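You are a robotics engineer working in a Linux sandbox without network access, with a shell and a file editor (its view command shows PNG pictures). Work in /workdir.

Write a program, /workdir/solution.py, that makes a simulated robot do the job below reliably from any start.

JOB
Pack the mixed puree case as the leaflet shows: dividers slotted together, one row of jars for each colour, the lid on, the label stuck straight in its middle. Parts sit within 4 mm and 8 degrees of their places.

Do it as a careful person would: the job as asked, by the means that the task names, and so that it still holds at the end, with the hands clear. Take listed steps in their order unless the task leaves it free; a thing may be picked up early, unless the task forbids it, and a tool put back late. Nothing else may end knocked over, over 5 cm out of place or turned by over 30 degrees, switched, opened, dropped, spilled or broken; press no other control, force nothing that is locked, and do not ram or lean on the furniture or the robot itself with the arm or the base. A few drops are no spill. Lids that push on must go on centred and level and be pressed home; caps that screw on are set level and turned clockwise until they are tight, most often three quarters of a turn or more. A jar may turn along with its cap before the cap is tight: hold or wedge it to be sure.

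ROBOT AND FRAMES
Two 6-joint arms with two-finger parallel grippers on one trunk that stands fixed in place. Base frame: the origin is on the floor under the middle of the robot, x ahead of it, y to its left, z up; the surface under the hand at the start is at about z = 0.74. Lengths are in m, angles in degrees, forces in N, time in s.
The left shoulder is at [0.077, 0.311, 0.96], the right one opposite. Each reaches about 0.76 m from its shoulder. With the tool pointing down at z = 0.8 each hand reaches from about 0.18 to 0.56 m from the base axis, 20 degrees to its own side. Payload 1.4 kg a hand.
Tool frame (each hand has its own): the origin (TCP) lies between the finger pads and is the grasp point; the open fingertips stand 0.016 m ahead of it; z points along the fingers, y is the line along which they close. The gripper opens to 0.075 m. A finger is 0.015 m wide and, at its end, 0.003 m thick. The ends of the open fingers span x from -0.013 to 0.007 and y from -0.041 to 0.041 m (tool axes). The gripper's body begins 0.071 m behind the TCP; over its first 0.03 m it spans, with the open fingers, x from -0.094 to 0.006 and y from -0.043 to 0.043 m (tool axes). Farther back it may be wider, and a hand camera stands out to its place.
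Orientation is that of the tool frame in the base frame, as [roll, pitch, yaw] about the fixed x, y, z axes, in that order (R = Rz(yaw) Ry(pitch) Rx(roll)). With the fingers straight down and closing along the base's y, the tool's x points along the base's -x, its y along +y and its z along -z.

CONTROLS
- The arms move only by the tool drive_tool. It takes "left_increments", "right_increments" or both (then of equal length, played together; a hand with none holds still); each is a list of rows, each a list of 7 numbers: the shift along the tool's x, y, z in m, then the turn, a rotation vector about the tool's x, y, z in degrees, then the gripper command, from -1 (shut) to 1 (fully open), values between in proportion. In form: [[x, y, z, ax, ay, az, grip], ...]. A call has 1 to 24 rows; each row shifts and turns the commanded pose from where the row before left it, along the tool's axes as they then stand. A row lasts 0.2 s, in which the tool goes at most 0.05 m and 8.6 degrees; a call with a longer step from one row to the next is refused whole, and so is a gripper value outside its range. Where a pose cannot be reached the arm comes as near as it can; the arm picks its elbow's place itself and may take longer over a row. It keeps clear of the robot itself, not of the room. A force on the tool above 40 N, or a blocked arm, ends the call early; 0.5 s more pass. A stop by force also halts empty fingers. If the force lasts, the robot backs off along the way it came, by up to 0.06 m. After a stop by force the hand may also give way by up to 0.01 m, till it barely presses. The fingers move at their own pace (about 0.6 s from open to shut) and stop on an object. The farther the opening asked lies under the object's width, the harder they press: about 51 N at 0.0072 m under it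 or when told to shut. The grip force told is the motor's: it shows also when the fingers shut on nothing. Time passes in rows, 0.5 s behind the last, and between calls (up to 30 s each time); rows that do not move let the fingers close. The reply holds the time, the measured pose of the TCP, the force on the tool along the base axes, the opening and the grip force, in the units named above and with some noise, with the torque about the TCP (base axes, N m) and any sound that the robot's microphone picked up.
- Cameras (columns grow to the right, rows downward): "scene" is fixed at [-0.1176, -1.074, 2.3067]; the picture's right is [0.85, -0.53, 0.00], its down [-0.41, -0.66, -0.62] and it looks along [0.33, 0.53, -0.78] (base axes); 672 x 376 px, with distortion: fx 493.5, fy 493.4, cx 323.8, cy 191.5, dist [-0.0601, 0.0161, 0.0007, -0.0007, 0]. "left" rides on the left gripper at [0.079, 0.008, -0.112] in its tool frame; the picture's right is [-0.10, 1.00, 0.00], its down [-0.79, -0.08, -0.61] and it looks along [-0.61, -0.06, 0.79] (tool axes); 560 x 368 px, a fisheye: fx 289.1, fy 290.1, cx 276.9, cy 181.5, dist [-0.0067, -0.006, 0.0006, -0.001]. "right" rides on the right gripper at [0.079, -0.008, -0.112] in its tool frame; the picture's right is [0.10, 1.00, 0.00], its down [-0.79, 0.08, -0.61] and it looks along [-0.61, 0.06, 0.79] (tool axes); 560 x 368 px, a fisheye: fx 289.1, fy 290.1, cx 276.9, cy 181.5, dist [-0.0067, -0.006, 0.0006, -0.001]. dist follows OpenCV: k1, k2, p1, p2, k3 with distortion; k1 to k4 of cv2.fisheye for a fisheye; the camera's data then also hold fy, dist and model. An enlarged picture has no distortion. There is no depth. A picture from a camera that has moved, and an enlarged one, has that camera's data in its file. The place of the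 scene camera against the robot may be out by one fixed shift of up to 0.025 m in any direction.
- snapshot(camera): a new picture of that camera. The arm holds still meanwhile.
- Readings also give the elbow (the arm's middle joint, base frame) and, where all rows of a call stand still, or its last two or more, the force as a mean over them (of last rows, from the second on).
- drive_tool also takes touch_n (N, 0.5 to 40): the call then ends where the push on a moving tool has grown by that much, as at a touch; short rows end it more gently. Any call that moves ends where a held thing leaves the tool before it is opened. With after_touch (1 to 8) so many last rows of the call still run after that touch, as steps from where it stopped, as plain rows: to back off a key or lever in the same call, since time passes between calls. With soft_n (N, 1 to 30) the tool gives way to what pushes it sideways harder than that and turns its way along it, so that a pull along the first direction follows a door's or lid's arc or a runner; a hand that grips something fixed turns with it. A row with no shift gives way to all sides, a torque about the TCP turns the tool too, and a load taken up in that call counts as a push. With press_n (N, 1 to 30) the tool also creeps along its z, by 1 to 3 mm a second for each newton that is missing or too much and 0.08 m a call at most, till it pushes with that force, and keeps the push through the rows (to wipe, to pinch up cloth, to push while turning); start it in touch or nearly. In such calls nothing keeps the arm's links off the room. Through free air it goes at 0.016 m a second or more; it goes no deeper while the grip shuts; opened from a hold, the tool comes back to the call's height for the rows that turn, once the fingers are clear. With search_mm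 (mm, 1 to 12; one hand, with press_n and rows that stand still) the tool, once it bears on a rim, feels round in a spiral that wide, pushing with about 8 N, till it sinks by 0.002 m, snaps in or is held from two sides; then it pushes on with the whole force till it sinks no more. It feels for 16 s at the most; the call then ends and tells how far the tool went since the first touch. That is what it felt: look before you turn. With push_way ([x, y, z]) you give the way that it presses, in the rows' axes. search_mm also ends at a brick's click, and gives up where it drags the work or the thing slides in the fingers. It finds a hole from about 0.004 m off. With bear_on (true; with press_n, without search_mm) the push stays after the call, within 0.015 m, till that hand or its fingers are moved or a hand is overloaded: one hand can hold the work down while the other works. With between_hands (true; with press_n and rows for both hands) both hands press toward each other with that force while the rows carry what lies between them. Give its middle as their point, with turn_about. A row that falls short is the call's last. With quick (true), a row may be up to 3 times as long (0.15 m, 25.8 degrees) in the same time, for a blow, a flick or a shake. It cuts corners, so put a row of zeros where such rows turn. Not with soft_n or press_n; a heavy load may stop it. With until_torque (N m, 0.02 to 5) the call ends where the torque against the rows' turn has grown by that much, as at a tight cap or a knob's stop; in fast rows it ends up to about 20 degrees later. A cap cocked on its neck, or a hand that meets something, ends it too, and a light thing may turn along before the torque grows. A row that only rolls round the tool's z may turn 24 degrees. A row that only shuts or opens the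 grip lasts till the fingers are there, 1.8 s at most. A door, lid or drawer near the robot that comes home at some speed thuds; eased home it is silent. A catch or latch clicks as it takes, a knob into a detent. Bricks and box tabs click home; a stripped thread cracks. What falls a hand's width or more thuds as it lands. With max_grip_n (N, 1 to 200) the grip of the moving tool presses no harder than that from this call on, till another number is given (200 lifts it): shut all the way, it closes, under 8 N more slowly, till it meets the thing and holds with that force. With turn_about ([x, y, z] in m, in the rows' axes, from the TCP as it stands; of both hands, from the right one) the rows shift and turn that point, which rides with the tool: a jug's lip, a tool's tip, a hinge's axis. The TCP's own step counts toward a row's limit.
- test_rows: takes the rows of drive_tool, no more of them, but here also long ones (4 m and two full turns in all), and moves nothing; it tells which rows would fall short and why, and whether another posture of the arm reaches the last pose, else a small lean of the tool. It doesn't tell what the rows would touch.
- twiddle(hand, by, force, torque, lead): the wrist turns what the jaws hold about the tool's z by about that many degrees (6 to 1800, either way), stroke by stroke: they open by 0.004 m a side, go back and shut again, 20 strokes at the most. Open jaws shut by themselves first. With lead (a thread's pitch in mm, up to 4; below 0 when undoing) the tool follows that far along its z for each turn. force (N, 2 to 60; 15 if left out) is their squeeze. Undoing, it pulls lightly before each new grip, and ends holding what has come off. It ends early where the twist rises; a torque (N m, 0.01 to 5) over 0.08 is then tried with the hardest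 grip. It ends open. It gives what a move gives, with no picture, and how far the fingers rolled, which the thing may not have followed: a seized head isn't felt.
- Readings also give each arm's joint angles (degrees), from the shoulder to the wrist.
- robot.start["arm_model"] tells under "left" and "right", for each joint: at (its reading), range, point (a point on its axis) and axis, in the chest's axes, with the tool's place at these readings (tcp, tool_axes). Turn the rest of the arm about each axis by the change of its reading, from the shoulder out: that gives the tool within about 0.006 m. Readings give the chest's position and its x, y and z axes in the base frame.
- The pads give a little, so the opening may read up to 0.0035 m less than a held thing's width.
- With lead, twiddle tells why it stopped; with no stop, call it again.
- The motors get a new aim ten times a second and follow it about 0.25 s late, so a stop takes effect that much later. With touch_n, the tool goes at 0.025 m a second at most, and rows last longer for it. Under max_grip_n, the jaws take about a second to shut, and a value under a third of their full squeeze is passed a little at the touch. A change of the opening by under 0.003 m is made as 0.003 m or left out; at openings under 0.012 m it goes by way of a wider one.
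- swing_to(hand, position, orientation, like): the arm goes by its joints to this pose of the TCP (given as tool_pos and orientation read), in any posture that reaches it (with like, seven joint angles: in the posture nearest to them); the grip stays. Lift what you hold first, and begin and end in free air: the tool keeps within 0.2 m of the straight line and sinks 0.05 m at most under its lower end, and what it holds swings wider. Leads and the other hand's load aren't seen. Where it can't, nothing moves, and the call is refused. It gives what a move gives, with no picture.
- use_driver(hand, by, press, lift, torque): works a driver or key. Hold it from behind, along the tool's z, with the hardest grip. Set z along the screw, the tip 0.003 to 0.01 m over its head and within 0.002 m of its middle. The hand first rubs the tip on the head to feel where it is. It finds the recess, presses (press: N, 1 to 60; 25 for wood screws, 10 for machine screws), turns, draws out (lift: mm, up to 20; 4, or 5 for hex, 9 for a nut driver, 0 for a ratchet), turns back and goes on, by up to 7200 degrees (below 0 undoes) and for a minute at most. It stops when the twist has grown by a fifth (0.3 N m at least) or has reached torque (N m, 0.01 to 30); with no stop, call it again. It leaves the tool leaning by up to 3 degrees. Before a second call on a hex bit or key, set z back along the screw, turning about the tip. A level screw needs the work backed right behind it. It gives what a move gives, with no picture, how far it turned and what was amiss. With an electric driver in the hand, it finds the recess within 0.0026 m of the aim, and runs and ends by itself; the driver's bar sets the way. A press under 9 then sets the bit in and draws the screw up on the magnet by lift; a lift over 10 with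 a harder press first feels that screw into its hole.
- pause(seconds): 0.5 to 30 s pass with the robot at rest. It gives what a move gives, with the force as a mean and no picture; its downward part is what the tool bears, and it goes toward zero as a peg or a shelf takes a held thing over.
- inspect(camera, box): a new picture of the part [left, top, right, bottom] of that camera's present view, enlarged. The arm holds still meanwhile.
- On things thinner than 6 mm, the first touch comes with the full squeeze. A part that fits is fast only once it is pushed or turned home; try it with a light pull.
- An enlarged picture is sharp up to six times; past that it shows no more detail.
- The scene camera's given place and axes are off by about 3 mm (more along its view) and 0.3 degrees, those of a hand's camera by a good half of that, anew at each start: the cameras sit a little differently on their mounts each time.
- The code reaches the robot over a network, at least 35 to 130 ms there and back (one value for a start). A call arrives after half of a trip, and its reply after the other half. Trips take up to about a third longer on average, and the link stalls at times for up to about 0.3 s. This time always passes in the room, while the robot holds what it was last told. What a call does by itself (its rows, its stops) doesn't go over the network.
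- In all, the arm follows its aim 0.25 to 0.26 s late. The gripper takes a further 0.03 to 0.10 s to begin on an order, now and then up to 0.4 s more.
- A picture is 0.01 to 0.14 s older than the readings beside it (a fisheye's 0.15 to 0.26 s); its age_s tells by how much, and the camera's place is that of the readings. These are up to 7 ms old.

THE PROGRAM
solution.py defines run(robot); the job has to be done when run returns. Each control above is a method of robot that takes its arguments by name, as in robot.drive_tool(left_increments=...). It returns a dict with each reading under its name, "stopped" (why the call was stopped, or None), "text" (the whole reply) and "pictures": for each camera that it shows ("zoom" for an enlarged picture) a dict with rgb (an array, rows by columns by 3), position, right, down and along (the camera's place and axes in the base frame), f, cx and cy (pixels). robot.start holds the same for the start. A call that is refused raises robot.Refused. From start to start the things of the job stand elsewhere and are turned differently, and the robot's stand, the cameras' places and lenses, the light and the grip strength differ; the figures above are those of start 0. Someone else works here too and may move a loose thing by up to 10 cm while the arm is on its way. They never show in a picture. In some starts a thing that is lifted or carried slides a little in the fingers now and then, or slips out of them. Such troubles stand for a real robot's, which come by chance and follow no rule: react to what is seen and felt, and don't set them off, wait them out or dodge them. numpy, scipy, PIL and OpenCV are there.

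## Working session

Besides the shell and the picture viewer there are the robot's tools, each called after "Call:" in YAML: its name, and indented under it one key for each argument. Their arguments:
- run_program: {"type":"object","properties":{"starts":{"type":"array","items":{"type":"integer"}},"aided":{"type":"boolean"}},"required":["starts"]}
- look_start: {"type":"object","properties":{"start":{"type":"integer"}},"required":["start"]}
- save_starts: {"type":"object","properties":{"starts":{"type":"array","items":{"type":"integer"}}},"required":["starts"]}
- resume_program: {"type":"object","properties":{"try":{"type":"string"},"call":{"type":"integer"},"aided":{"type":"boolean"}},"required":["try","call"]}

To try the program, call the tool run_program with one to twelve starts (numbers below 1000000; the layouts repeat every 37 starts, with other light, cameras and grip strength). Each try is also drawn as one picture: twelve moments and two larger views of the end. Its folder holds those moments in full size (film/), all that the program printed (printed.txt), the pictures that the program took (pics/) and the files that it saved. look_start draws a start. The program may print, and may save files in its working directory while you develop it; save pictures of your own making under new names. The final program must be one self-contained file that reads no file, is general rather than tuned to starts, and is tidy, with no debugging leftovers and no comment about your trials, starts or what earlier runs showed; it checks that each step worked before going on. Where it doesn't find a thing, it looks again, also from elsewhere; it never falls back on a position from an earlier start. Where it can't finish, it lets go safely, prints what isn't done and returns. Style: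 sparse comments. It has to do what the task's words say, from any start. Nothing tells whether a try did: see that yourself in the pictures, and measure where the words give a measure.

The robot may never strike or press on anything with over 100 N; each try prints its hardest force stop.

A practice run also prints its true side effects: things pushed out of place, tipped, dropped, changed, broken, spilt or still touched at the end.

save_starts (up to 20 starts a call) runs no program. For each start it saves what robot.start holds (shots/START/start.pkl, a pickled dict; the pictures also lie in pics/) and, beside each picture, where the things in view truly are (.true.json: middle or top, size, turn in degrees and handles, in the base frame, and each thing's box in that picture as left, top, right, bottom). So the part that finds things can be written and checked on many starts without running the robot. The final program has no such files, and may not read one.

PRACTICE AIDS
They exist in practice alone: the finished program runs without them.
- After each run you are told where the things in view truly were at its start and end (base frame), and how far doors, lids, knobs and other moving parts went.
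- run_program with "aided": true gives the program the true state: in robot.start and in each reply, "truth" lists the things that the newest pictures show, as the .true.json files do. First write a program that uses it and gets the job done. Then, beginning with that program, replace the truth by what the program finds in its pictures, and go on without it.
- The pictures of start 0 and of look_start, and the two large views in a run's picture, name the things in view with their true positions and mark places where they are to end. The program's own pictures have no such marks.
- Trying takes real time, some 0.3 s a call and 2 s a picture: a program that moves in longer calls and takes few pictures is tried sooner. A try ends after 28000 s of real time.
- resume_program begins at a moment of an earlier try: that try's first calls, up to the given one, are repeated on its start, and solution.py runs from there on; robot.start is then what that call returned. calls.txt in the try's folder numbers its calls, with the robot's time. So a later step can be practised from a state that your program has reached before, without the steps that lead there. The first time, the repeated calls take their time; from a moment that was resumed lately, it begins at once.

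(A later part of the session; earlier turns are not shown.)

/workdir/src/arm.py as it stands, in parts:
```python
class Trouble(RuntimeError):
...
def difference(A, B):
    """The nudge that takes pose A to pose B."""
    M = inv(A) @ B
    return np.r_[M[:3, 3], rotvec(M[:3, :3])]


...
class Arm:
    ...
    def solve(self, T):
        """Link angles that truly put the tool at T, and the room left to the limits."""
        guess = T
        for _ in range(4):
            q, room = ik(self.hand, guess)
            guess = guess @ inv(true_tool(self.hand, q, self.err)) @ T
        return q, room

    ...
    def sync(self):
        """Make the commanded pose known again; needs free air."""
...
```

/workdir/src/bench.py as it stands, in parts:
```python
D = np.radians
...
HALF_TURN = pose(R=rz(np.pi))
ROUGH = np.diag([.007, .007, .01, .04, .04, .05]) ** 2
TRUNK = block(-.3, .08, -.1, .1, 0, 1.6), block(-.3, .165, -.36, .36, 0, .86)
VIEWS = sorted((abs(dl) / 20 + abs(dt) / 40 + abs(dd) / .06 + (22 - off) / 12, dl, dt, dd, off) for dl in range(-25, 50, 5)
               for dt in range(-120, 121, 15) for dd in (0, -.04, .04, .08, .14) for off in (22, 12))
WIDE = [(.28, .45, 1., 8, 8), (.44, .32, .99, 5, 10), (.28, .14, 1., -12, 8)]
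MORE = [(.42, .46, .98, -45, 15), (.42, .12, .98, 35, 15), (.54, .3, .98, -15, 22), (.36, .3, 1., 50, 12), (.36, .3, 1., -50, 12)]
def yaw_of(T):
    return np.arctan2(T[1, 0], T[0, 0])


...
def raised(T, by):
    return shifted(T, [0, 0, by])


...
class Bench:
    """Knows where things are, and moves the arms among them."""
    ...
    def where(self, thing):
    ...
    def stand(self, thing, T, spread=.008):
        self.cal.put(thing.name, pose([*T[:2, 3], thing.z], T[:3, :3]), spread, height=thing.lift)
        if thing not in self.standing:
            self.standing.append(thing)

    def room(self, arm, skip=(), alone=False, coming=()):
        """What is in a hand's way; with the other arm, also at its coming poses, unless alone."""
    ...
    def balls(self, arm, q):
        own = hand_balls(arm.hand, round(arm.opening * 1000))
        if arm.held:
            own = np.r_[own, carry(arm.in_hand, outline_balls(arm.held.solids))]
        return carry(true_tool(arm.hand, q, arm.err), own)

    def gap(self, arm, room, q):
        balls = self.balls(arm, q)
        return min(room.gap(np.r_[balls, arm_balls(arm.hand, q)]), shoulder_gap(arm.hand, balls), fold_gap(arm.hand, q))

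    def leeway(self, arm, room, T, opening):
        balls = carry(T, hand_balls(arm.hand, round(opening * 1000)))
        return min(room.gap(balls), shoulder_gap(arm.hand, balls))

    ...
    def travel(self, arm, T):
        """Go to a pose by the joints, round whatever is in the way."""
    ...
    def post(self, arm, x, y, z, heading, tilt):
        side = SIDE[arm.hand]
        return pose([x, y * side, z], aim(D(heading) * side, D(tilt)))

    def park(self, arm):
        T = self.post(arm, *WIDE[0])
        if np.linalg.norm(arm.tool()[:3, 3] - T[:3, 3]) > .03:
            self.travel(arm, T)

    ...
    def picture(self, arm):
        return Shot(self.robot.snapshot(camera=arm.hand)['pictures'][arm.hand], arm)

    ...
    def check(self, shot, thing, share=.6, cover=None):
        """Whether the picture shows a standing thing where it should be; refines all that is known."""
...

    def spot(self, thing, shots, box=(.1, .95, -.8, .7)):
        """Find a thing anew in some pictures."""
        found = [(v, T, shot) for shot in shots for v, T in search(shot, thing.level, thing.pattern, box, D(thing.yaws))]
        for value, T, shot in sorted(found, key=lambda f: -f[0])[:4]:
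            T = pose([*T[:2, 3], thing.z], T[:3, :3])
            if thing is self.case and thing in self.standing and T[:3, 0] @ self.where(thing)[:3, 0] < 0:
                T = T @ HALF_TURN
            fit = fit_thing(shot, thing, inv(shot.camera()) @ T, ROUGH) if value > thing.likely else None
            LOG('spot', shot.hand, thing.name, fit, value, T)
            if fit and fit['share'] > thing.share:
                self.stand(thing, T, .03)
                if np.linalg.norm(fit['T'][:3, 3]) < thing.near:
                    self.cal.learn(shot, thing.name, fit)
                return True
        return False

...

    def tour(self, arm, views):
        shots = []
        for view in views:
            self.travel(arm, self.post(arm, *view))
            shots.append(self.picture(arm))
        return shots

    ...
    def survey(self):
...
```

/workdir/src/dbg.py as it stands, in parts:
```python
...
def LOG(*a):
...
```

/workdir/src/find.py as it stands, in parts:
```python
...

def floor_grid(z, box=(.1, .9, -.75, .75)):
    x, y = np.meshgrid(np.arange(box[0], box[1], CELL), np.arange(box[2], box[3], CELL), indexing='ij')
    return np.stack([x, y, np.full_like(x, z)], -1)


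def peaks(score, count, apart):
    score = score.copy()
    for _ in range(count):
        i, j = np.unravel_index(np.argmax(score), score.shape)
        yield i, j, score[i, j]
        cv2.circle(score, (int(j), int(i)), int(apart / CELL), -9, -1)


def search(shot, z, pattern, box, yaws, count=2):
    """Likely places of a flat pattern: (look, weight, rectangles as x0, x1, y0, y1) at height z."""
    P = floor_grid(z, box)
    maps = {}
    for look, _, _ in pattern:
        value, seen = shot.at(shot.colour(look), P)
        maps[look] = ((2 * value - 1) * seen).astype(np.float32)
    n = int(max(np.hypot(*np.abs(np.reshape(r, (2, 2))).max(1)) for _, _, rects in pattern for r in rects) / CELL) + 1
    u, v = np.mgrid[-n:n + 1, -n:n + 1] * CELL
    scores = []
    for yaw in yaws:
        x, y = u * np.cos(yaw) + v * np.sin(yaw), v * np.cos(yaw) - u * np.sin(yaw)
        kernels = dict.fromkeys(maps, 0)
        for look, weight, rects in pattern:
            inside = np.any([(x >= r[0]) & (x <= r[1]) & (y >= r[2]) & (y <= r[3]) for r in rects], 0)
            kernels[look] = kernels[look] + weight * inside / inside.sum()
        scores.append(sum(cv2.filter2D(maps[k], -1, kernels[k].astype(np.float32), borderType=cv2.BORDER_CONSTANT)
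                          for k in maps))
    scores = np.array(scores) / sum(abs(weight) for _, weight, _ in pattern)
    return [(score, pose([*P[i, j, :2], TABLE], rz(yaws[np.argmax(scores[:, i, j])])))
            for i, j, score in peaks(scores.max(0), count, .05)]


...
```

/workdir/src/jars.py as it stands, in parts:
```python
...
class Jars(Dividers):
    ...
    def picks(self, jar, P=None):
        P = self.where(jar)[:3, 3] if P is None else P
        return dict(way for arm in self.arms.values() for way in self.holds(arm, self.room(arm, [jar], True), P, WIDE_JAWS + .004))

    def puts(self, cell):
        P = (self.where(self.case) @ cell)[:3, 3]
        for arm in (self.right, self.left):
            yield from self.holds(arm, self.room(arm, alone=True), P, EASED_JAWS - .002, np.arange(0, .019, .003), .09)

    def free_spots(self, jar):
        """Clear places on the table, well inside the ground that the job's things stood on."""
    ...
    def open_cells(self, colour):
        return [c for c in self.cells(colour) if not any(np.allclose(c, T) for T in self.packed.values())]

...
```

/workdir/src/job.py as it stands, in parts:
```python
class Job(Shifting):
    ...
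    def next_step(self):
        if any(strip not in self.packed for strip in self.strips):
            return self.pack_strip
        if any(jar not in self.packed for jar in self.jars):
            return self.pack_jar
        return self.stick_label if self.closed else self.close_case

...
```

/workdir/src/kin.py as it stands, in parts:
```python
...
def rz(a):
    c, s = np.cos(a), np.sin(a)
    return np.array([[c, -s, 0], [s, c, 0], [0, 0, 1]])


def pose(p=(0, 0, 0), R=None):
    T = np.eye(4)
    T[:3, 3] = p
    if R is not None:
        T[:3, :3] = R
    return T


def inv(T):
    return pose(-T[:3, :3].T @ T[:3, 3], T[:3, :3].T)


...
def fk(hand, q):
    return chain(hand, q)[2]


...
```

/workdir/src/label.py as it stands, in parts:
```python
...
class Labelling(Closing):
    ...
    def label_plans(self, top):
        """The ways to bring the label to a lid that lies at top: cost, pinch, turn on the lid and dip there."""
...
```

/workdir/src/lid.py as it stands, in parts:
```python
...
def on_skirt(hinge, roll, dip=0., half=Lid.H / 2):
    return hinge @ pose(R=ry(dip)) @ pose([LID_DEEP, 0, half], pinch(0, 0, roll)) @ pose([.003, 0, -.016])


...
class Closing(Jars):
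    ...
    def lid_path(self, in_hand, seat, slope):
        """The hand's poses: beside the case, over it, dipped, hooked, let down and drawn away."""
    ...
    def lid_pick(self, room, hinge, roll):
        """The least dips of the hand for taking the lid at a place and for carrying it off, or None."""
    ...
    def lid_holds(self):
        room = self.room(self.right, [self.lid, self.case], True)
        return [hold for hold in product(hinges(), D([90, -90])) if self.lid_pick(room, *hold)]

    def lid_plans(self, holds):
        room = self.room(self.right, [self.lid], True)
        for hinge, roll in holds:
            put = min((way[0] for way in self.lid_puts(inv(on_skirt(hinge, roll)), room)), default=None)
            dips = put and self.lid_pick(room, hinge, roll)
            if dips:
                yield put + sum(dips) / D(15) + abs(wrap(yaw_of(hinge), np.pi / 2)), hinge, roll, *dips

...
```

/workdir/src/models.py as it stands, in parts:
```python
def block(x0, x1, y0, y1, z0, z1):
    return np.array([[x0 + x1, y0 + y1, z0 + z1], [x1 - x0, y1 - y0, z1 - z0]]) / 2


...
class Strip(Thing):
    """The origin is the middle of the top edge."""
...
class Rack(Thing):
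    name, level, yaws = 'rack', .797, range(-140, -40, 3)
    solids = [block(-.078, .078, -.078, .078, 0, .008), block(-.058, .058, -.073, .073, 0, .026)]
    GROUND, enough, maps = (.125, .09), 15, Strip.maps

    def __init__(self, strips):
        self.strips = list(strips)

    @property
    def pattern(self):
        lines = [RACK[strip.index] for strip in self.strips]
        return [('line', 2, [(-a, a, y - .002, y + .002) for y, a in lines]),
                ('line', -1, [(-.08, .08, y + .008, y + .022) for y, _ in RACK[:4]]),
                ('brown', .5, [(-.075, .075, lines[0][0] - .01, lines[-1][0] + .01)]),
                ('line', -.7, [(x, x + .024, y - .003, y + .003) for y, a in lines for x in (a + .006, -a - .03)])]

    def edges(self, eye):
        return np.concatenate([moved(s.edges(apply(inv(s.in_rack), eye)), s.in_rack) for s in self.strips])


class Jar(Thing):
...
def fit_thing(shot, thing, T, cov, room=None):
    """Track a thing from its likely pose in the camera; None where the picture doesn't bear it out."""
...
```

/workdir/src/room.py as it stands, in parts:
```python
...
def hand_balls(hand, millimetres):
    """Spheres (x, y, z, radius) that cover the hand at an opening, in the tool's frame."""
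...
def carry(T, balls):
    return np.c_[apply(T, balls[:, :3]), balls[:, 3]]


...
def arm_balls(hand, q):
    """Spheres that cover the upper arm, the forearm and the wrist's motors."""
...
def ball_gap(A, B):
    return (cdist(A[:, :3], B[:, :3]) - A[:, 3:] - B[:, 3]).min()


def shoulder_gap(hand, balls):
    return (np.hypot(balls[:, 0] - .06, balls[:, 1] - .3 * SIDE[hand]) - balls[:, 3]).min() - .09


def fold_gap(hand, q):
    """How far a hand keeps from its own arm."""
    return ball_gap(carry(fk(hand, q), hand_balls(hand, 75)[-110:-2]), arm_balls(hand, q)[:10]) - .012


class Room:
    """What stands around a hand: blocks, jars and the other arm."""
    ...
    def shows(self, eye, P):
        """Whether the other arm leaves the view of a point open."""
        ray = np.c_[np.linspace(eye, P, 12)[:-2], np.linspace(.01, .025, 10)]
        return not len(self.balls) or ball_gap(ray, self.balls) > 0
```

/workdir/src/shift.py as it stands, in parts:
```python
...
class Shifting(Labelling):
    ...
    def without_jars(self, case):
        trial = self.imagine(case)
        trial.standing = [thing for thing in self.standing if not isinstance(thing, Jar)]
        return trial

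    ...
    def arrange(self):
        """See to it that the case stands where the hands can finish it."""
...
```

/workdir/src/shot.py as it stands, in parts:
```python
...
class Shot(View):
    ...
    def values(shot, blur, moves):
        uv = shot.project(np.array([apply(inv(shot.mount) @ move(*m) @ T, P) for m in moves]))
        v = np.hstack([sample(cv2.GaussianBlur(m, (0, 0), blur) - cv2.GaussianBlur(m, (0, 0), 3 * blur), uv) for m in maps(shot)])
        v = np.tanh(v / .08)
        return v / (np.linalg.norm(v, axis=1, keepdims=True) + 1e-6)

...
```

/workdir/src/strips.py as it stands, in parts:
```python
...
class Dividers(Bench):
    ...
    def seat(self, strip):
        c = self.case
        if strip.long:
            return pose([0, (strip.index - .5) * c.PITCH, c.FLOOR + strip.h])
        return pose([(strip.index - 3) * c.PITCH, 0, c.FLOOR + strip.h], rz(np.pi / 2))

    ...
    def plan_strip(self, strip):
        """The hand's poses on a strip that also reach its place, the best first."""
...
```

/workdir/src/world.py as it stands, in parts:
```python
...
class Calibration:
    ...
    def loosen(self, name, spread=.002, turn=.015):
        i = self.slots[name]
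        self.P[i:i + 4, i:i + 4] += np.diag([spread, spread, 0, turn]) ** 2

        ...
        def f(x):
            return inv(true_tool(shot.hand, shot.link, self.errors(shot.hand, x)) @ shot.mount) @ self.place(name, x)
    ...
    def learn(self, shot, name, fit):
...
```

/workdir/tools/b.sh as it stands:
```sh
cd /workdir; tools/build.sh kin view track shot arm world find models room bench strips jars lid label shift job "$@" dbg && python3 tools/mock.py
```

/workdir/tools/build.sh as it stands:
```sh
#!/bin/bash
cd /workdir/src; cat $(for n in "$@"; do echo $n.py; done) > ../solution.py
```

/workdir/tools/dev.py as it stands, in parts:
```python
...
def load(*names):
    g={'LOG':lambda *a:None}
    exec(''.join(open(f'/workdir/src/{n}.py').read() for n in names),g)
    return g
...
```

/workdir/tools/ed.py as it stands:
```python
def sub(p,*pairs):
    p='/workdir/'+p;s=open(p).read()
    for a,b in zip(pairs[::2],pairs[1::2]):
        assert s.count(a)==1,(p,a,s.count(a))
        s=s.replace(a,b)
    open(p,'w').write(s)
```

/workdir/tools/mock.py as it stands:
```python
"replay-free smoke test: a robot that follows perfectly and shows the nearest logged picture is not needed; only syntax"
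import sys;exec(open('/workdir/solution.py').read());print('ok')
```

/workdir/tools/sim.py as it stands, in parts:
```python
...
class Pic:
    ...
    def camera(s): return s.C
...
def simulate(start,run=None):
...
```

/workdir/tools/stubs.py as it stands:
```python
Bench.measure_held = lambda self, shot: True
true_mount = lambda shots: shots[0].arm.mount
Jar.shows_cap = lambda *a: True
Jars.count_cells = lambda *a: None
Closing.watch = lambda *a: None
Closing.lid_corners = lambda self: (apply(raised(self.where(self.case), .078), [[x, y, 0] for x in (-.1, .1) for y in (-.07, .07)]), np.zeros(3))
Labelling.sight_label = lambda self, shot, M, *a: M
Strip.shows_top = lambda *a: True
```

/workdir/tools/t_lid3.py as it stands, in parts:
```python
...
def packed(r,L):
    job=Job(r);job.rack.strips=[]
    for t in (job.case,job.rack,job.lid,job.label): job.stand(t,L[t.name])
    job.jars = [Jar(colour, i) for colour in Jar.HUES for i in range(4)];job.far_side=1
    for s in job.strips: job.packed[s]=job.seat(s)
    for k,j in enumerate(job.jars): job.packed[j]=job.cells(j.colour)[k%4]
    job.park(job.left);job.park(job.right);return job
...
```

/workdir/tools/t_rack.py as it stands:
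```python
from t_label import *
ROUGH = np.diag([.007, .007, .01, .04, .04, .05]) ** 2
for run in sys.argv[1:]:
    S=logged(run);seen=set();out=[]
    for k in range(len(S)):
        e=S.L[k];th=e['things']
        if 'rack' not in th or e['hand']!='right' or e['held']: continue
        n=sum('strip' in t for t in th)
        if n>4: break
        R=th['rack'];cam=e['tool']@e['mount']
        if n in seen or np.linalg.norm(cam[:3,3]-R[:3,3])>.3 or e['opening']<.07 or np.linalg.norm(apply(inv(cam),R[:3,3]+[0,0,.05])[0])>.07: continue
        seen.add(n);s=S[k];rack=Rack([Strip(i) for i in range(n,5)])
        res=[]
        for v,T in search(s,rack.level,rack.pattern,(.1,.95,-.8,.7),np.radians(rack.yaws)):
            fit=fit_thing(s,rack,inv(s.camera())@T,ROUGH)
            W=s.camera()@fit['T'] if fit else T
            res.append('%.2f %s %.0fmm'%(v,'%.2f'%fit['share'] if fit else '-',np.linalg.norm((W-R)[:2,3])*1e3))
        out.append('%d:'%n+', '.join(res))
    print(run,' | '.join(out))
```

```bash
cd /workdir/tools; cat > e1.py <<'E'
from ed import sub
sub('src/find.py','def search(shot, z, pattern, box, yaws, count=2):','def search(shot, z, pattern, yaws, near=None):',
'''    P = floor_grid(z, box)
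    maps''','''    P = floor_grid(z, (.1, .95, -.8, .7))
    maps''','''    return [(score, pose''','''    if near is not None:
        scores *= np.linalg.norm(P[..., :2] - near, axis=-1) < .14
    return [(score, pose''','peaks(scores.max(0), count, .05)','peaks(scores.max(0), 2, .025)','def floor_grid(z, box=(.1, .9, -.75, .75)):','def floor_grid(z, box):')
s=open('/workdir/src/bench.py').read()
a=s.index('    def spot(');b=s.index('    def tour(')
s=s[:a]+'''    def spot(self, thing, shots):
        """Find a thing anew in some pictures; at first only round where it has stood."""
        known = thing.name in self.cal.slots
        near = self.where(thing)[:2, 3] if known and self.troubles < 2 else None
        found = [(v, T, shot) for shot in shots for v, T in search(shot, thing.level, thing.pattern, D(thing.yaws), near)]
        fits = []
        for value, T, shot in sorted(found, key=lambda f: -f[0])[:4]:
            T = pose([*T[:2, 3], thing.z], T[:3, :3])
            if known and T[:3, 0] @ self.where(thing)[:3, 0] < 0:
                T = T @ HALF_TURN
            fit = fit_thing(shot, thing, inv(shot.camera()) @ T, ROUGH) if value > thing.likely else None
            LOG('spot', shot.hand, thing.name, fit, value, T)
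            if fit and fit['share'] > thing.share:
                fits.append((fit['share'] + value / 2, T, shot, fit))
        if fits:
            _, T, shot, fit = max(fits, key=lambda f: f[0])
            self.stand(thing, T, .03)
            if np.linalg.norm(fit['T'][:3, 3]) < thing.near:
                self.cal.learn(shot, thing.name, fit)
        return bool(fits)

    def seek(self, arm, thing, shots):
        """Find a thing in the given pictures, else from other places."""
        if self.spot(thing, shots):
            return
        for view in WIDE + MORE:
            self.travel(arm, self.post(arm, *view))
            if self.spot(thing, [self.picture(arm)]):
                return
        raise Trouble(f'the {thing.name} is not to be seen')

    def confirm(self, arm, thing, shot):
        if not self.check(shot, thing):
            self.cal.loosen(thing.name, .007, .05)
            if not self.check(shot, thing, thing.share):
                self.seek(arm, thing, [shot])

'''+s[b:]
open('/workdir/src/bench.py','w').write(s)
sub('tools/t_rack.py',"rack.pattern,(.1,.95,-.8,.7),np.radians(rack.yaws))","rack.pattern,np.radians(rack.yaws),R[:2,3]+[.05,.08])")
E
python3 e1.py; OMP_NUM_THREADS=1 timeout 500 python3 t_rack.py 043_start{0,1,2,4,5,6,7,12}; grep -n "floor_grid" ../src/*.py | grep -v "/x"
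```

```text
043_start0 0:0.38 0.76 29mm, 0.37 0.98 1mm | 1:0.40 0.98 1mm, 0.38 0.98 0mm | 2:0.49 0.95 1mm, 0.40 0.96 1mm | 3:0.41 0.96 1mm, 0.30 0.30 230mm | 4:0.54 0.57 225mm, 0.38 0.51 203mm
043_start1 0:0.42 1.00 1mm, 0.38 0.53 28mm | 1:0.43 1.00 1mm, 0.36 0.64 31mm | 2:0.61 1.00 1mm, 0.49 1.00 1mm | 3:0.48 1.00 1mm, 0.36 1.00 1mm | 4:0.38 - 98mm, 0.35 - 217mm
043_start2 0:0.46 0.98 1mm, 0.44 0.78 29mm | 1:0.47 0.97 1mm, 0.42 0.97 0mm | 2:0.60 1.00 1mm, 0.48 1.00 1mm | 3:0.53 1.00 1mm, 0.39 1.00 1mm | 4:0.36 - 104mm, 0.36 - 195mm
043_start4 0:0.49 1.00 1mm, 0.41 0.74 29mm | 1:0.55 1.00 1mm, 0.47 1.00 1mm | 2:0.62 1.00 0mm, 0.51 1.00 0mm | 3:0.54 1.00 0mm, 0.42 1.00 0mm | 4:0.45 0.50 213mm, 0.35 0.40 190mm
043_start5 0:0.46 0.99 1mm, 0.42 0.84 29mm | 1:0.46 0.99 2mm, 0.37 0.99 2mm | 2:0.66 0.98 1mm, 0.44 0.98 1mm | 3:0.51 0.98 1mm, 0.34 0.52 37mm | 4:0.56 0.64 222mm, 0.48 0.57 207mm
043_start6 0:0.43 1.00 0mm, 0.36 0.74 30mm | 1:0.44 0.99 0mm, 0.36 0.99 0mm | 2:0.55 0.99 0mm, 0.40 0.99 0mm | 3:0.47 0.99 1mm, 0.36 0.51 33mm | 4:0.38 - 90mm, 0.35 1.00 1mm
043_start7 0:0.53 0.98 1mm, 0.47 0.98 1mm | 1:0.51 0.92 1mm, 0.40 0.48 28mm | 2:0.65 1.00 2mm, 0.48 0.53 30mm | 3:0.57 1.00 2mm, 0.41 0.52 34mm | 4:0.35 1.00 1mm, 0.33 - 155mm
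043_start12 0:0.48 0.99 1mm, 0.41 0.79 30mm | 1:0.48 0.99 1mm, 0.40 0.53 25mm | 2:0.60 0.98 1mm, 0.48 0.98 1mm | 3:0.55 1.00 1mm, 0.42 0.51 32mm | 4:0.36 - 217mm, 0.36 0.34 226mm
../src/find.py:7:def floor_grid(z, box):
../src/find.py:22:    P = floor_grid(z, (.1, .95, -.8, .7))
../src/models.py:218:    top = floor_grid(TABLE + .068, (.1, .85, -.62, .6))
```

```bash
cd /workdir/tools; cat > e1.py <<'E'
from ed import sub
sub('src/find.py','peaks(scores.max(0), 2, .025)','peaks(scores.max(0), 5, .025)')
sub('src/bench.py','key=lambda f: -f[0])[:4]:','key=lambda f: -f[0])[:7]:')
sub('src/models.py',"GROUND, enough, maps = (.125, .09), 15, Strip.maps","GROUND, enough, share, maps = (.125, .09), 15, .86, Strip.maps")
E
python3 e1.py; ./b.sh x3; cat simall.sh; OMP_NUM_THREADS=1 timeout 550 python3 sim.py 0 1 8 10 > /tmp/a.txt & OMP_NUM_THREADS=1 timeout 550 python3 sim.py 11 13 14 15 > /tmp/b.txt; wait; cat /tmp/a.txt /tmp/b.txt
```

```text
ok
cd /workdir; export OMP_NUM_THREADS=1 OPENBLAS_NUM_THREADS=1
python3 tools/sim.py 0 1 2 3 4 5 6 7 8 9 > /tmp/s1.txt 2>&1 &
python3 tools/sim.py 10 11 12 13 14 15 16 17 18 19 > /tmp/s2.txt 2>&1; wait; cat /tmp/s1.txt /tmp/s2.txt | cut -c1-${1:-230}
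0 [488. -68.] 91 ok | calls 730 pics 139 detours 0 drops [0, 0, 0, 0, 0, 0, 3, 0, 0, 0, 6, 12] slide right [15.  0.] -8 cleared 0 62s
1 [505. -60.] 1 ok | calls 733 pics 139 detours 0 drops [0, 0, 6, 9, 0, 0, 0, 0, 0, 0, 0, 6] slide right [-80. -60.] 0 cleared 0 143s
8 [393. -30.] 162 ok | calls 713 pics 135 detours 0 drops [0, 0, 0, 6, 0, 0, 0, 0, 0, 0, 6, 0] cleared 0 60s
Not done: lid, label. Gave up because there is nowhere to look from.
10 [ 467. -206.] -86 ok | calls 671 pics 134 detours 0 drops [0, 0, 0, 12, 0, 0, 0, 0, 0, 12, 9, 15] there is nowhere to look from there is nowhere to look from there is nowhere to look from there is nowhere to look from there is nowhere to look from there is nowhere to look from there is nowhere to look from slide right [0. 0.] 15 cleared 0 228s
11 [ 537. -153.] -96 ok | calls 706 pics 135 detours 0 drops [0, 0, 0, 15, 0, 0, 0, 0, 0, 0, 9, 12] cleared 0 44s
Not done: orange jar 2, lid, label. Gave up because there is no way to bring the orange jar 2 to its cell.
13 [ 584. -188.] -97 ok | calls 748 pics 233 detours 2 drops [0, 0, 0, 0, 0, 0, 0, 18, 0, 0, 9] there is no way to bring the orange jar 2 to its cell there is no way to bring the orange jar 2 to its cell there is no way to bring the orange jar 2 to its cell there is no way to bring the orange jar 2 to its cell there is no way to bring the orange jar 2 to its cell there is no way to bring the orange jar 2 to its cell there is no way to bring the orange jar 2 to its cell slide right [0. 0.] -15 cleared 0 57s
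14 [401. -51.] -88 ok | calls 758 pics 155 detours 0 drops [0, 0, 0, 0, 0, 0, 0, 0, 0, 0, 3, 9] there is no way to take the lid to the case slide right [100. -30.] 0 cleared 0 173s
```

```bash
cd /workdir/tools; cat > e1.py <<'E'
from ed import sub
sub('src/room.py','ball_gap(ray, self.balls) > 0','ball_gap(ray, self.balls[self.balls[:, 3] > 0]) > 0')
sub('src/bench.py','(0, -.04, .04, .08, .14) for off','(0, -.04, .04, .08, .14, .2) for off')
E
python3 e1.py; ./b.sh x3; cat > t_w.py <<'E'
from sim import *
import sim
def why(job,case,holds,margin):
    trial, arm = job.without_jars(case), job.right
    trial.margin = margin;out=[]
    for strip in job.strips:
        if not trial.plan_strip(strip): out.append(strip.name)
        trial.packed[strip] = job.seat(strip)
    out.append('lid %d'%len(list(trial.lid_plans(holds))))
    for colour in Jar.HUES:
        jars = [jar for jar in job.jars if jar.colour == colour]
        trial.packed.update(zip(jars, job.open_cells(colour)))
        for jar in jars:
            cell = trial.packed.pop(jar)
            n=len(list(trial.puts(cell)))
            if n<3: out.append('%s %d'%(jar.name,n))
            trial.packed[jar] = cell
    out.append('label %d'%len(list(trial.label_plans(raised(case,.078)))))
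    return out
def run(robot,L):
    job=Job(robot);job.survey()
    holds=job.without_jars(pose()).lid_holds()
    print(len(holds),why(job,job.where(job.case),holds,.07))
for s in sys.argv[1:]: simulate(int(s),run)
E
OMP_NUM_THREADS=1 timeout 550 python3 t_w.py 0 10 13 14 | cut -c1-200
```

```text
ok
48 ['lid 0', 'label 28']
0 [488. -68.] 91 ok | calls 25 pics 18 detours 0 drops [] cleared 0 24s
45 ['lid 0', 'label 10']
10 [ 467. -206.] -86 ok | calls 25 pics 18 detours 0 drops [] cleared 0 16s
39 ['long strip 2', 'lid 1', 'label 14']
13 [ 584. -188.] -97 ok | calls 26 pics 18 detours 0 drops [] cleared 0 13s
52 ['lid 0', 'label 25']
14 [401. -51.] -88 ok | calls 25 pics 18 detours 0 drops [] cleared 0 28s
```

```bash
cd /workdir/tools; cat > t_g.py <<'E'
from dev import *
globals().update(load(*"kin view track shot arm world find models room".split()))
base=Room([(pose(),block(-.3,.165,-.36,.36,0,.86))],[],[]);post=Room([(pose(),block(-.3,.08,-.1,.1,0,1.6))],[],[])
for run in sys.argv[1:]:
    M=pickle.load(open(f'/workdir/runs/{run}/log.pkl','rb'))['moves'];G=[]
    for m in M:
        h,q=m['hand'],m['q'];H=carry(fk(h,q),hand_balls(h,40));A=arm_balls(h,q)
        G.append([base.gap(H,0),base.gap(A,0),post.gap(np.r_[H,A],0),fold_gap(h,q),shoulder_gap(h,H),(A[:,2]-A[:,3]).min()-.74])
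    G=np.array(G)*1e3;print(run,G.min(0).round(),[M[i]['k'] for i in G.argmin(0)])
E
OMP_NUM_THREADS=1 timeout 550 python3 t_g.py 043_start{0,1,2,4,5,12} 040_start{3,9}
```

```text
043_start0 [61. 68. 23. -9. 58. 67.] [49, 112, 135, 131, 18, 111]
043_start1 [ 25.  56.   6. -15.  25.  62.] [100, 133, 101, 120, 49, 113]
043_start2 [ 11.  -7.  13. -20.  23.  61.] [143, 143, 143, 143, 53, 133]
043_start4 [ 33.   5.  29. -15.  27.  62.] [57, 155, 170, 155, 57, 145]
043_start5 [ 31.   2.  28. -25.  28.  83.] [139, 138, 151, 139, 85, 138]
043_start12 [ 10.  54.  15. -14.  21.  48.] [80, 127, 140, 122, 73, 116]
040_start3 [72. 84. 35. -6. 64. 43.] [78, 146, 74, 133, 5, 126]
040_start9 [ 8. 84. 33. -4. 23. 40.] [104, 128, 100, 149, 74, 139]
```

```bash
cd /workdir/tools; cat > e1.py <<'E'
from ed import sub
sub('src/room.py','arm_balls(hand, q)[:10]) - .012','arm_balls(hand, q)[:10]) + .004')
sub('src/bench.py','block(-.3, .165, -.36','block(-.3, .16, -.36')
E
python3 e1.py; ./b.sh x3; OMP_NUM_THREADS=1 timeout 550 python3 t_w.py 0 10 13 14 | cut -c1-200 & OMP_NUM_THREADS=1 timeout 550 python3 sim.py -v 13 | grep -E "direct|detour|trouble" | cut -c1-200 | head -18; wait
```

```text
ok
   direct purple jar 2 right 40 (np.float64(0.9649360293814518), np.float64(0.7242978407710738), 0) (np.float64(1.3838800157210198), np.float64(0.11185041966205372), np.float64(0.0)) [28.5 57. ]
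   direct purple jar 3 right 48 (np.float64(1.176721590744884), np.float64(0.9670033157386104), 0) (np.float64(2.0259929665806684), np.float64(0.36937830634938373), np.float64(0.0)) [-28.5  57. ]
   detour purple jar 1 left 16 [475.  50. 740.]
   direct purple jar 1 right 48 (np.float64(1.3948937753495163), np.float64(0.5261015090853973), 0) (np.float64(2.279189079197284), np.float64(0.443985905309937), np.float64(0.0)) [-85.5  57. ]
   detour purple jar 4 left 40 [ 425. -125.  740.]
   direct purple jar 4 right 40 (np.float64(0.8820861388967183), np.float64(0.44707454088818843), 0) (np.float64(3.0154180999111686), np.float64(-1.0268848673313349), np.float64(0.0)) [85.5 57. ]
   direct green jar 1 right 16 (np.float64(0.05547754964021347), np.float64(0.6654554948093576), 0) (np.float64(1.0493072625621043), np.float64(0.9404417910832714), np.float64(0.0)) [85.5  0. ]
   direct green jar 2 right 32 (np.float64(0.5893558994160883), np.float64(0.9014989889391772), 0) (np.float64(1.201861774864121), np.float64(0.5147637797249438), np.float64(0.0)) [28.5  0. ]
   direct green jar 3 left 64 (np.float64(1.857438594744957), np.float64(-0.16278126687603078), 0) (np.float64(2.196910083798133), np.float64(-0.711886620284136), np.float64(0.0)) [-28.5   0. ]
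   direct green jar 4 left 56 (np.float64(1.4657940372142615), np.float64(0.059695752371419414), 0) (np.float64(5.282681192720477), np.float64(-0.633324769040044), np.float64(0.018000000000000002)) [-
   direct orange jar 3 right 16 (np.float64(0.07577386602587637), np.float64(0.1197678707573641), 0) (np.float64(0.9582508601506978), np.float64(-0.11857778176847852), np.float64(0.0)) [ 28.5 -57. ]
   direct orange jar 4 left 48 (np.float64(1.1208463401563051), np.float64(-0.0560742104210312), 0) (np.float64(2.1756650598561897), np.float64(-0.5640320433998816), np.float64(0.0)) [-28.5 -57. ]
   direct orange jar 1 right 48 (np.float64(1.1212179269302065), np.float64(0.6122325545864142), 0) (np.float64(3.6916629704671236), np.float64(0.22459556541410955), np.float64(0.009000000000000001)) 
   note trouble there is no way to bring the orange jar 2 to its cell
   note trouble there is no way to bring the orange jar 2 to its cell
   note trouble there is no way to bring the orange jar 2 to its cell
   note trouble there is no way to bring the orange jar 2 to its cell
   note trouble there is no way to bring the orange jar 2 to its cell
49 ['lid 2', 'label 28']
0 [488. -68.] 91 ok | calls 25 pics 18 detours 0 drops [] cleared 0 22s
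46 ['lid 0', 'label 10']
10 [ 467. -206.] -86 ok | calls 25 pics 18 detours 0 drops [] cleared 0 16s
40 ['long strip 2', 'lid 2', 'label 14']
13 [ 584. -188.] -97 ok | calls 26 pics 18 detours 0 drops [] cleared 0 13s
52 ['lid 0', 'label 25']
14 [401. -51.] -88 ok | calls 25 pics 18 detours 0 drops [] cleared 0 27s
```

```bash
cd /workdir/tools; cat > t_d.py <<'E'
from sim import *
def run(robot,L):
    job=Job(robot);job.survey();job.arrange()
    try:
        while len(job.packed)<17: job.next_step()()
    except Trouble as e:
        print(e); jar=[j for j in job.jars if j not in job.packed][0]; cell=job.open_cells(jar.colour)[0]
        f=lambda d:[(k[0].hand[0],k[1]) for k in d]
        print(job.where(jar)[:3,3]*1e3,job.where(job.case)[:3,3]*1e3,np.degrees(yaw_of(job.where(job.case))),(job.where(job.case)@cell)[:3,3]*1e3,f(job.picks(jar)),f(dict(job.puts(cell))))
        S=job.free_spots(jar);print(len(S))
        job.margin=.03;print(f(dict(job.puts(cell))))
simulate(int(sys.argv[1]),run)
E
OMP_NUM_THREADS=1 timeout 550 python3 t_d.py 13 | cut -c1-400
```

```text
there is no way to bring the orange jar 2 to its cell
[727.4 -11.2 740. ] [ 584. -188.  740.] -112.99965499879356 [ 498.2 -244.4  744. ] [] [('r', 8), ('r', 16), ('r', 24), ('r', 32), ('r', 40), ('r', 48), ('r', 56), ('r', 64), ('l', 64)]
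127
[('r', 8), ('r', 16), ('r', 24), ('r', 32), ('r', 40), ('r', 48), ('r', 56), ('r', 64), ('l', 64)]
13 [ 584. -188.] -97 ok | calls 591 pics 125 detours 2 drops [0, 0, 0, 0, 0, 0, 0, 18, 0, 0, 9] slide right [0. 0.] -15 cleared 0 30s
```

```bash
cd /workdir/tools; ls ../layouts; OMP_NUM_THREADS=1 timeout 550 python3 sim.py -v 14 | grep -E "note|^14" | cut -c1-250 | head -18 & OMP_NUM_THREADS=1 timeout 550 python3 sim.py 10 15 16 | cut -c1-300; wait
```

```text
0.pkl
1.pkl
12.pkl
16.pkl
18.pkl
2.pkl
3.pkl
4.pkl
5.pkl
6.pkl
7.pkl
9.pkl
   note trouble there is no way to take the lid to the case
   note slide left [[ 0.   1.   0.   0.4]
   note lid plan [[ 0.6 -0.8  0.   0.5]
   note label plan [[ 0.1  1.   0.   0.6]
14 [401. -51.] -88 ok | calls 759 pics 155 detours 0 drops [0, 0, 0, 0, 0, 0, 0, 0, 0, 0, 3, 9] there is no way to take the lid to the case slide left [100.   0.] 0 cleared 0 159s
10 [ 467. -206.] -86 ok | calls 724 pics 139 detours 0 drops [0, 0, 0, 12, 0, 0, 0, 0, 0, 12, 9, 15] slide right [0. 0.] 15 cleared 0 60s
Not done: long strip 2, short strip 1, short strip 2, short strip 3, purple jar 1, purple jar 2, purple jar 3, purple jar 4, green jar 1, green jar 2, green jar 3, green jar 4, orange jar 1, orange jar 2, orange jar 3, orange jar 4, lid, label. Gave up because the place of the long strip 2 is out of
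15 [ 547. -121.] -93 ok | calls 226 pics 138 detours 0 drops [] the place of the long strip 2 is out of reach the place of the long strip 2 is out of reach the place of the long strip 2 is out of reach the place of the long strip 2 is out of reach the place of the long strip 2 is out of reach the pl
16 [ 499. -131.] 94 ok | calls 726 pics 139 detours 0 drops [0, 0, 0, 12, 0, 0, 3, 0, 0, 3, 0, 9] slide right [0. 0.] -24 cleared 0 62s
```

```bash
cd /workdir/tools; cat > t_w2.py <<'E'
from sim import *
import sim,collections
def run(robot,L):
    job=Job(robot);job.survey();arm=job.right
    holds=job.without_jars(pose()).lid_holds()
    print('lid',job.where(job.lid)[:2,3]*1e3,np.degrees(yaw_of(job.where(job.lid))),len(holds))
    for yaw in (75,90,105):
      for y in (-.05,-.12,-.19):
        out=[]
        for x in np.arange(.44,.57,.02):
            case=pose([x,y,.74],rz(D(yaw)));t=job.without_jars(case);o=''
            t.margin=.1
            o+='s' if all(t.plan_strip(s) for s in job.strips[:2]) else '-'
            t.margin=.1;a=any(t.lid_plans(holds))
            if not a: t.margin=.07;b=any(t.lid_plans(holds))
            o+='L' if a else 'l' if b else '-'
            t.margin=.1;o+='B' if any(t.label_plans(raised(case,.078))) else '-'
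            out.append(o)
        print(yaw,y,*out,flush=True)
for s in sys.argv[1:]: simulate(int(s),run)
E
OMP_NUM_THREADS=1 timeout 560 python3 t_w2.py 15 > /tmp/a.txt &  OMP_NUM_THREADS=1 timeout 560 python3 t_w2.py 0 > /tmp/b.txt; wait; cut -c1-100 /tmp/a.txt /tmp/b.txt
```

```text
lid [ 703. -487.] 93.85486735930304 37
75 -0.05 sLB sLB sLB sLB sLB sLB sLB
75 -0.12 sLB sLB s-B slB slB slB slB
75 -0.19 slB slB slB s-B s-B s-B sLB
90 -0.05 slB slB s-B s-B sLB -LB -LB
90 -0.12 s-B s-B s-B s-B s-B --B -LB
90 -0.19 s-B s-B s-B s-B s-B --B -LB
105 -0.05 s-B s-B slB -LB -LB -LB -LB
105 -0.12 s-B sLB sLB -LB -LB -LB -LB
105 -0.19 sLB sLB s-B s-B -L- -L- -L-
15 [ 547. -121.] -93 ok | calls 25 pics 18 detours 0 drops [] cleared 0 32s
lid [ 616.5 -416.2] 79.77136749082891 49
75 -0.05 sLB sLB sLB sLB s-B sLB -LB
75 -0.12 sLB s-B s-B slB slB sLB sLB
75 -0.19 slB slB slB sLB sLB sLB sLB
90 -0.05 slB sLB sLB sLB -LB -LB -LB
90 -0.12 sLB sLB sLB sLB sLB -LB -LB
90 -0.19 sLB sLB sLB sLB sLB -LB -LB
105 -0.05 sLB sLB -LB -LB -LB -LB -LB
105 -0.12 sLB sLB sLB -LB -LB -LB -LB
105 -0.19 sLB sLB sLB sLB -L- -L- -L-
0 [488. -68.] 91 ok | calls 25 pics 18 detours 0 drops [] cleared 0 31s
```

```bash
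cd /workdir/tools; cat > t_w3.py <<'E'
from sim import *
import sim,collections
def run(robot,L):
    job=Job(robot);job.survey();arm=job.right
    holds=job.without_jars(pose()).lid_holds()
    for x,y,yaw in ((.5,-.12,90),(.47,-.19,90),(.547,-.121,87)):
        t=job.without_jars(pose([x,y,.74],rz(D(yaw))));room=t.room(arm,[t.lid],True);rows=[]
        for hinge,roll in holds:
            for F in (pose(),HALF_TURN):
                for slope in D([9,11,13,16]):
                    path=t.lid_path(inv(on_skirt(hinge,roll)),pose([0,0,.078])@F,slope)
                    Q=[arm.solve(T) for T in path];sp=[s for q,s in Q]
                    if min(sp)<.0: continue
                    lee=[t.leeway(arm,room,T,.036) for T in path];ab=[room.gap(arm_balls('right',q)) for q,s in Q];fo=[fold_gap('right',q) for q,s in Q]
                    rows.append((round(min(sp),2),np.argmin(sp),round(min(lee)*1e3),np.argmin(lee),round(min(ab)*1e3),round(min(fo)*1e3),np.argmin(fo),round(np.degrees(slope)),(hinge[:2,3]*1e3).round(),round(np.degrees(yaw_of(hinge))),round(np.degrees(roll)),np.degrees(Q[4][0]).round(),bool(t.lid_pick(room,hinge,roll))))
        print(x,y,yaw,len(rows))
        for r in sorted(rows,key=lambda r:-min(r[0]*100-6,r[2],r[4],r[5]+5))[:9]: print('  ',*r)
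for s in sys.argv[1:]: simulate(int(s),run)
E
OMP_NUM_THREADS=1 timeout 560 python3 t_w3.py 15 | cut -c1-150
```

```text
0.5 -0.12 90 9
   0.02 0 25 4 34 -10 5 16 [-105.   93.] -120 -90 [ 40.  40. 143. -74.  20.  87.] True
   0.0 0 19 4 16 -9 5 13 [-105.   93.] -120 -90 [ 40.  46. 143. -83.  20.  87.] True
   0.02 4 6 4 7 -14 5 9 [-75.  93.] -120 -90 [ 45.  53. 137. -87.  15.  85.] True
   0.08 0 13 2 15 -15 5 11 [-75.  93.] -120 -90 [ 45.  50. 138. -81.  16.  84.] True
   0.09 0 16 2 25 -15 5 13 [-75.  93.] -120 -90 [ 45.  46. 138. -75.  16.  83.] True
   0.11 0 22 4 43 -15 5 16 [-75.  93.] -120 -90 [ 44.  42. 138. -66.  16.  82.] True
   0.0 5 -7 2 40 -19 1 11 [-105.   93.] -135 -90 [ 40.  51. 132. -73.   5.  82.] True
   0.0 5 -5 4 39 -20 1 13 [-105.   93.] -135 -90 [ 40.  48. 132. -67.   5.  80.] True
   0.01 5 2 4 39 -21 1 16 [-105.   93.] -135 -90 [ 40.  44. 131. -58.   5.  78.] True
0.47 -0.19 90 3
   0.02 2 -5 4 35 -22 0 16 [-45.  93.] -135 -90 [ 42.  41. 136. -42.   3.  61.] True
   0.01 1 -10 2 12 -23 3 11 [-45.  93.] -135 -90 [ 42.  48. 138. -62.   3.  67.] True
   0.02 1 -8 2 21 -23 0 13 [-45.  93.] -135 -90 [ 42.  45. 137. -53.   3.  64.] True
0.547 -0.121 87 14
   0.11 0 36 4 46 8 5 16 [-75.  93.] -105 -90 [ 39.  40. 138. -70.  34.  87.] True
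   0.09 0 24 4 29 9 5 13 [-75.  93.] -105 -90 [ 39.  45. 138. -79.  33.  88.] True
   0.06 4 15 4 21 10 5 11 [-75.  93.] -105 -90 [ 39.  49. 138. -85.  33.  88.] True
   0.13 4 14 2 51 -6 5 11 [-105.   93.] -120 -90 [ 37.  51. 132. -81.  20.  88.] True
   0.04 4 8 4 46 -5 5 9 [-105.   93.] -120 -90 [ 37.  54. 132. -86.  20.  89.] True
   0.19 0 19 4 57 -7 5 13 [-105.   93.] -120 -90 [ 37.  48. 132. -75.  21.  88.] True
   0.21 0 25 4 71 -8 5 16 [-105.   93.] -120 -90 [ 37.  43. 132. -67.  21.  88.] True
   0.03 0 41 4 42 13 5 16 [-105.   93.] -105 -90 [ 35.  38. 143. -75.  38.  90.] True
   0.01 0 28 4 25 15 5 13 [-105.   93.] -105 -90 [ 35.  44. 143. -84.  37.  90.] True
15 [ 547. -121.] -93 ok | calls 25 pics 18 detours 0 drops [] cleared 0 5s
```

```bash
cd /workdir; cat > src/xp.py <<'E'


def run(robot):
    job = Bench(robot)
    rng = np.random.default_rng(1)
    data = []
    def rows_for(arm, poses):
        out, at = [], arm.cmd
        for T in poses:
            d = difference(at, T); at = T
            out.append([*map(float, d[:3]), *map(float, np.degrees(d[3:])), 0.])
        return out
    for arm in job.arms.values(): arm.sync()
    job.park(job.left)
    arm = job.right
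    for k in range(260):
        if k < 160:
            q = D([rng.uniform(-20, 10), rng.uniform(25, 45), rng.uniform(100, 140), rng.uniform(-87, -40), 60, rng.choice([-1, 1]) * rng.uniform(55, 115)])
            s = rng.choice([-1, 1])
            Q = [np.r_[q[:4], D(90 + s * a), q[5]] for a in np.r_[20, np.linspace(44, 87, 22)]]
        else:
            q = D([0, rng.uniform(40, 55), rng.uniform(130, 145), rng.uniform(-85, -60), rng.uniform(25, 60), rng.choice([-1, 1]) * rng.uniform(75, 100)])
            Q = [np.r_[D(a), q[1:]] for a in np.r_[20, np.linspace(35, 77, 22)]]
        r = robot.test_rows(right_increments=rows_for(arm, [fk('right', q) for q in Q]))
        data.append(dict(Q=Q, text=r['text'], kind=k < 160))
    pickle.dump(data, open('data.pkl', 'wb'))
E
tools/b.sh xp
```

```text
ok
```

Call:
run_program:
  starts: [0]
  aided: true

```text
start 0: the program ran to its end; ended at 43 s after 262 calls; force stops 0; side effects: none; picture: runs/047_start0/film.png
truly, at the start (base frame, m): puree case middle [0.484, -0.066, 0.777], turned -89.0 degrees; long divider strip middle [0.332, -0.307, 0.772], turned -94.0 degrees; long divider strip middle [0.362, -0.308, 0.772], turned -94.0 degrees; short divider strip middle [0.391, -0.31, 0.773], turned -94.0 degrees; short divider strip middle [0.421, -0.312, 0.773], turned -94.0 degrees; short divider strip middle [0.451, -0.314, 0.773], turned -94.0 degrees; puree jar middle [0.385, 0.372, 0.774], turned 77.0 degrees; puree jar middle [0.639, 0.192, 0.774], turned -55.0 degrees; puree jar middle [0.348, 0.119, 0.774], turned -125.0 degrees; puree jar middle [0.454, 0.104, 0.774], turned -73.0 degrees; puree jar middle [0.472, 0.402, 0.774], turned -42.0 degrees; puree jar middle [0.552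, 0.262, 0.774], turned 167.0 degrees; puree jar middle [0.44, 0.272, 0.774], turned 44.0 degrees; puree jar middle [0.544, 0.172, 0.774], turned -94.0 degrees; puree jar middle [0.581, 0.363, 0.774], turned 158.0 degrees; puree jar middle [0.357, 0.259, 0.774], turned 7.0 degrees
truly, at the end (base frame, m): puree case middle [0.484, -0.066, 0.777], turned -89.0 degrees; long divider strip middle [0.332, -0.307, 0.772], turned -94.0 degrees; long divider strip middle [0.362, -0.308, 0.772], turned -94.0 degrees; short divider strip middle [0.391, -0.31, 0.773], turned -94.0 degrees; short divider strip middle [0.421, -0.312, 0.773], turned -94.0 degrees; short divider strip middle [0.451, -0.314, 0.773], turned -94.0 degrees; puree jar middle [0.385, 0.372, 0.774], turned 77.0 degrees; puree jar middle [0.639, 0.192, 0.774], turned -55.0 degrees; puree jar middle [0.348, 0.119, 0.774], turned -125.0 degrees; puree jar middle [0.454, 0.104, 0.774], turned -73.0 degrees; puree jar middle [0.472, 0.402, 0.774], turned -42.0 degrees; puree jar middle [0.552, 0.262, 0.774], turned 167.0 degrees; puree jar middle [0.44, 0.272, 0.774], turned 44.0 degrees; puree jar middle [0.544, 0.172, 0.774], turned -94.0 degrees; puree jar middle [0.581, 0.363, 0.774], turned 158.0 degrees; puree jar middle [0.357, 0.259, 0.774], turned 7.0 degrees
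```

```bash
cd /workdir/tools; cat > t_f.py <<'E'
from dev import *
import re
globals().update(load(*"kin view track shot arm world find models room".split()))
d=pickle.load(open('../runs/047_start0/data.pkl','rb'))
base=Room([(pose(),block(-.3,.16,-.36,.36,0,.86))],[],[])
import collections
c=collections.Counter();R=[];ok=[]
def info(q):
    H=carry(fk('right',q),hand_balls('right',38));A=arm_balls('right',q)
    return (fold_gap('right',q)-.004)*1e3,base.gap(H,0)*1e3,base.gap(A,0)*1e3
for x in d:
    m=re.search(r'row (\d+): ([^;]*); short by ([\d.]+) m and ([\d.]+)',x['text'])
    c[x['kind'],m and m[2]]+=1
    if m and int(m[1])>2 and 'meet' in m[2]:
        q=x['Q'][int(m[1])-1];R.append((x['kind'],*np.degrees(q).round(),*np.round(info(q)),float(m[4])))
    elif not m: ok.append((x['kind'],*np.round(np.min([info(q) for q in x['Q']],0))))
print(c)
R=np.array(R);ok=np.array(ok)
for k in (1,0):
    r=R[R[:,0]==k];print(len(r));print(r[np.argsort(r[:,7])][::max(1,len(r)//14),1:].astype(int))
    o=ok[ok[:,0]==k]
    if len(o): print('ok',len(o),np.percentile(o[:,1:],[0,10,50],axis=0))
E
OMP_NUM_THREADS=1 timeout 560 python3 t_f.py
```

```text
Counter({(True, None): 160, (False, "the arm would meet the robot's body"): 94, (False, None): 6})
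0
[]
ok 160 [[-27.   65.  103. ]
 [-26.  154.8 104. ]
 [ 24.  225.  110. ]]
94
[[ 57  51 135 -66  27  80   1  35  -5   2]
 [ 57  47 139 -72  26  99   6  32  -7   1]
 [ 63  43 141 -61  33  89   9  -2 -15   1]
 [ 53  51 139 -71  40  92  18  45   0   0]
 [ 53  53 138 -67  49  82  24  42  -1   2]
 [ 57  54 134 -73  51  80  27  39  -3   2]
 [ 61  49 132 -81  49  91  29  31  -8   2]
 [ 57  49 137 -77  59  78  34  37  -5   1]
 [ 73  41 136 -71  28 -89  53 -10  -3   1]
 [ 57  45 143 -73  31 -97  57  25 -10   1]
 [ 53  48 141 -85  32 -90  60  44  -4   1]
 [ 53  53 139 -61  40 -79  63  37  -2   2]
 [ 51  51 143 -82  41 -89  68  45  -5   2]
 [ 51  54 140 -67  60 -81  70  29  -1   2]
 [ 63  43 142 -73  56 -79  72 -17 -15   1]
 [ 59  51 133 -71  53 -90  75  34  -6   2]]
ok 6 [[ 3.  -5.  -8. ]
 [ 4.  -4.5 -6.5]
 [25.  11.  -3. ]]
```

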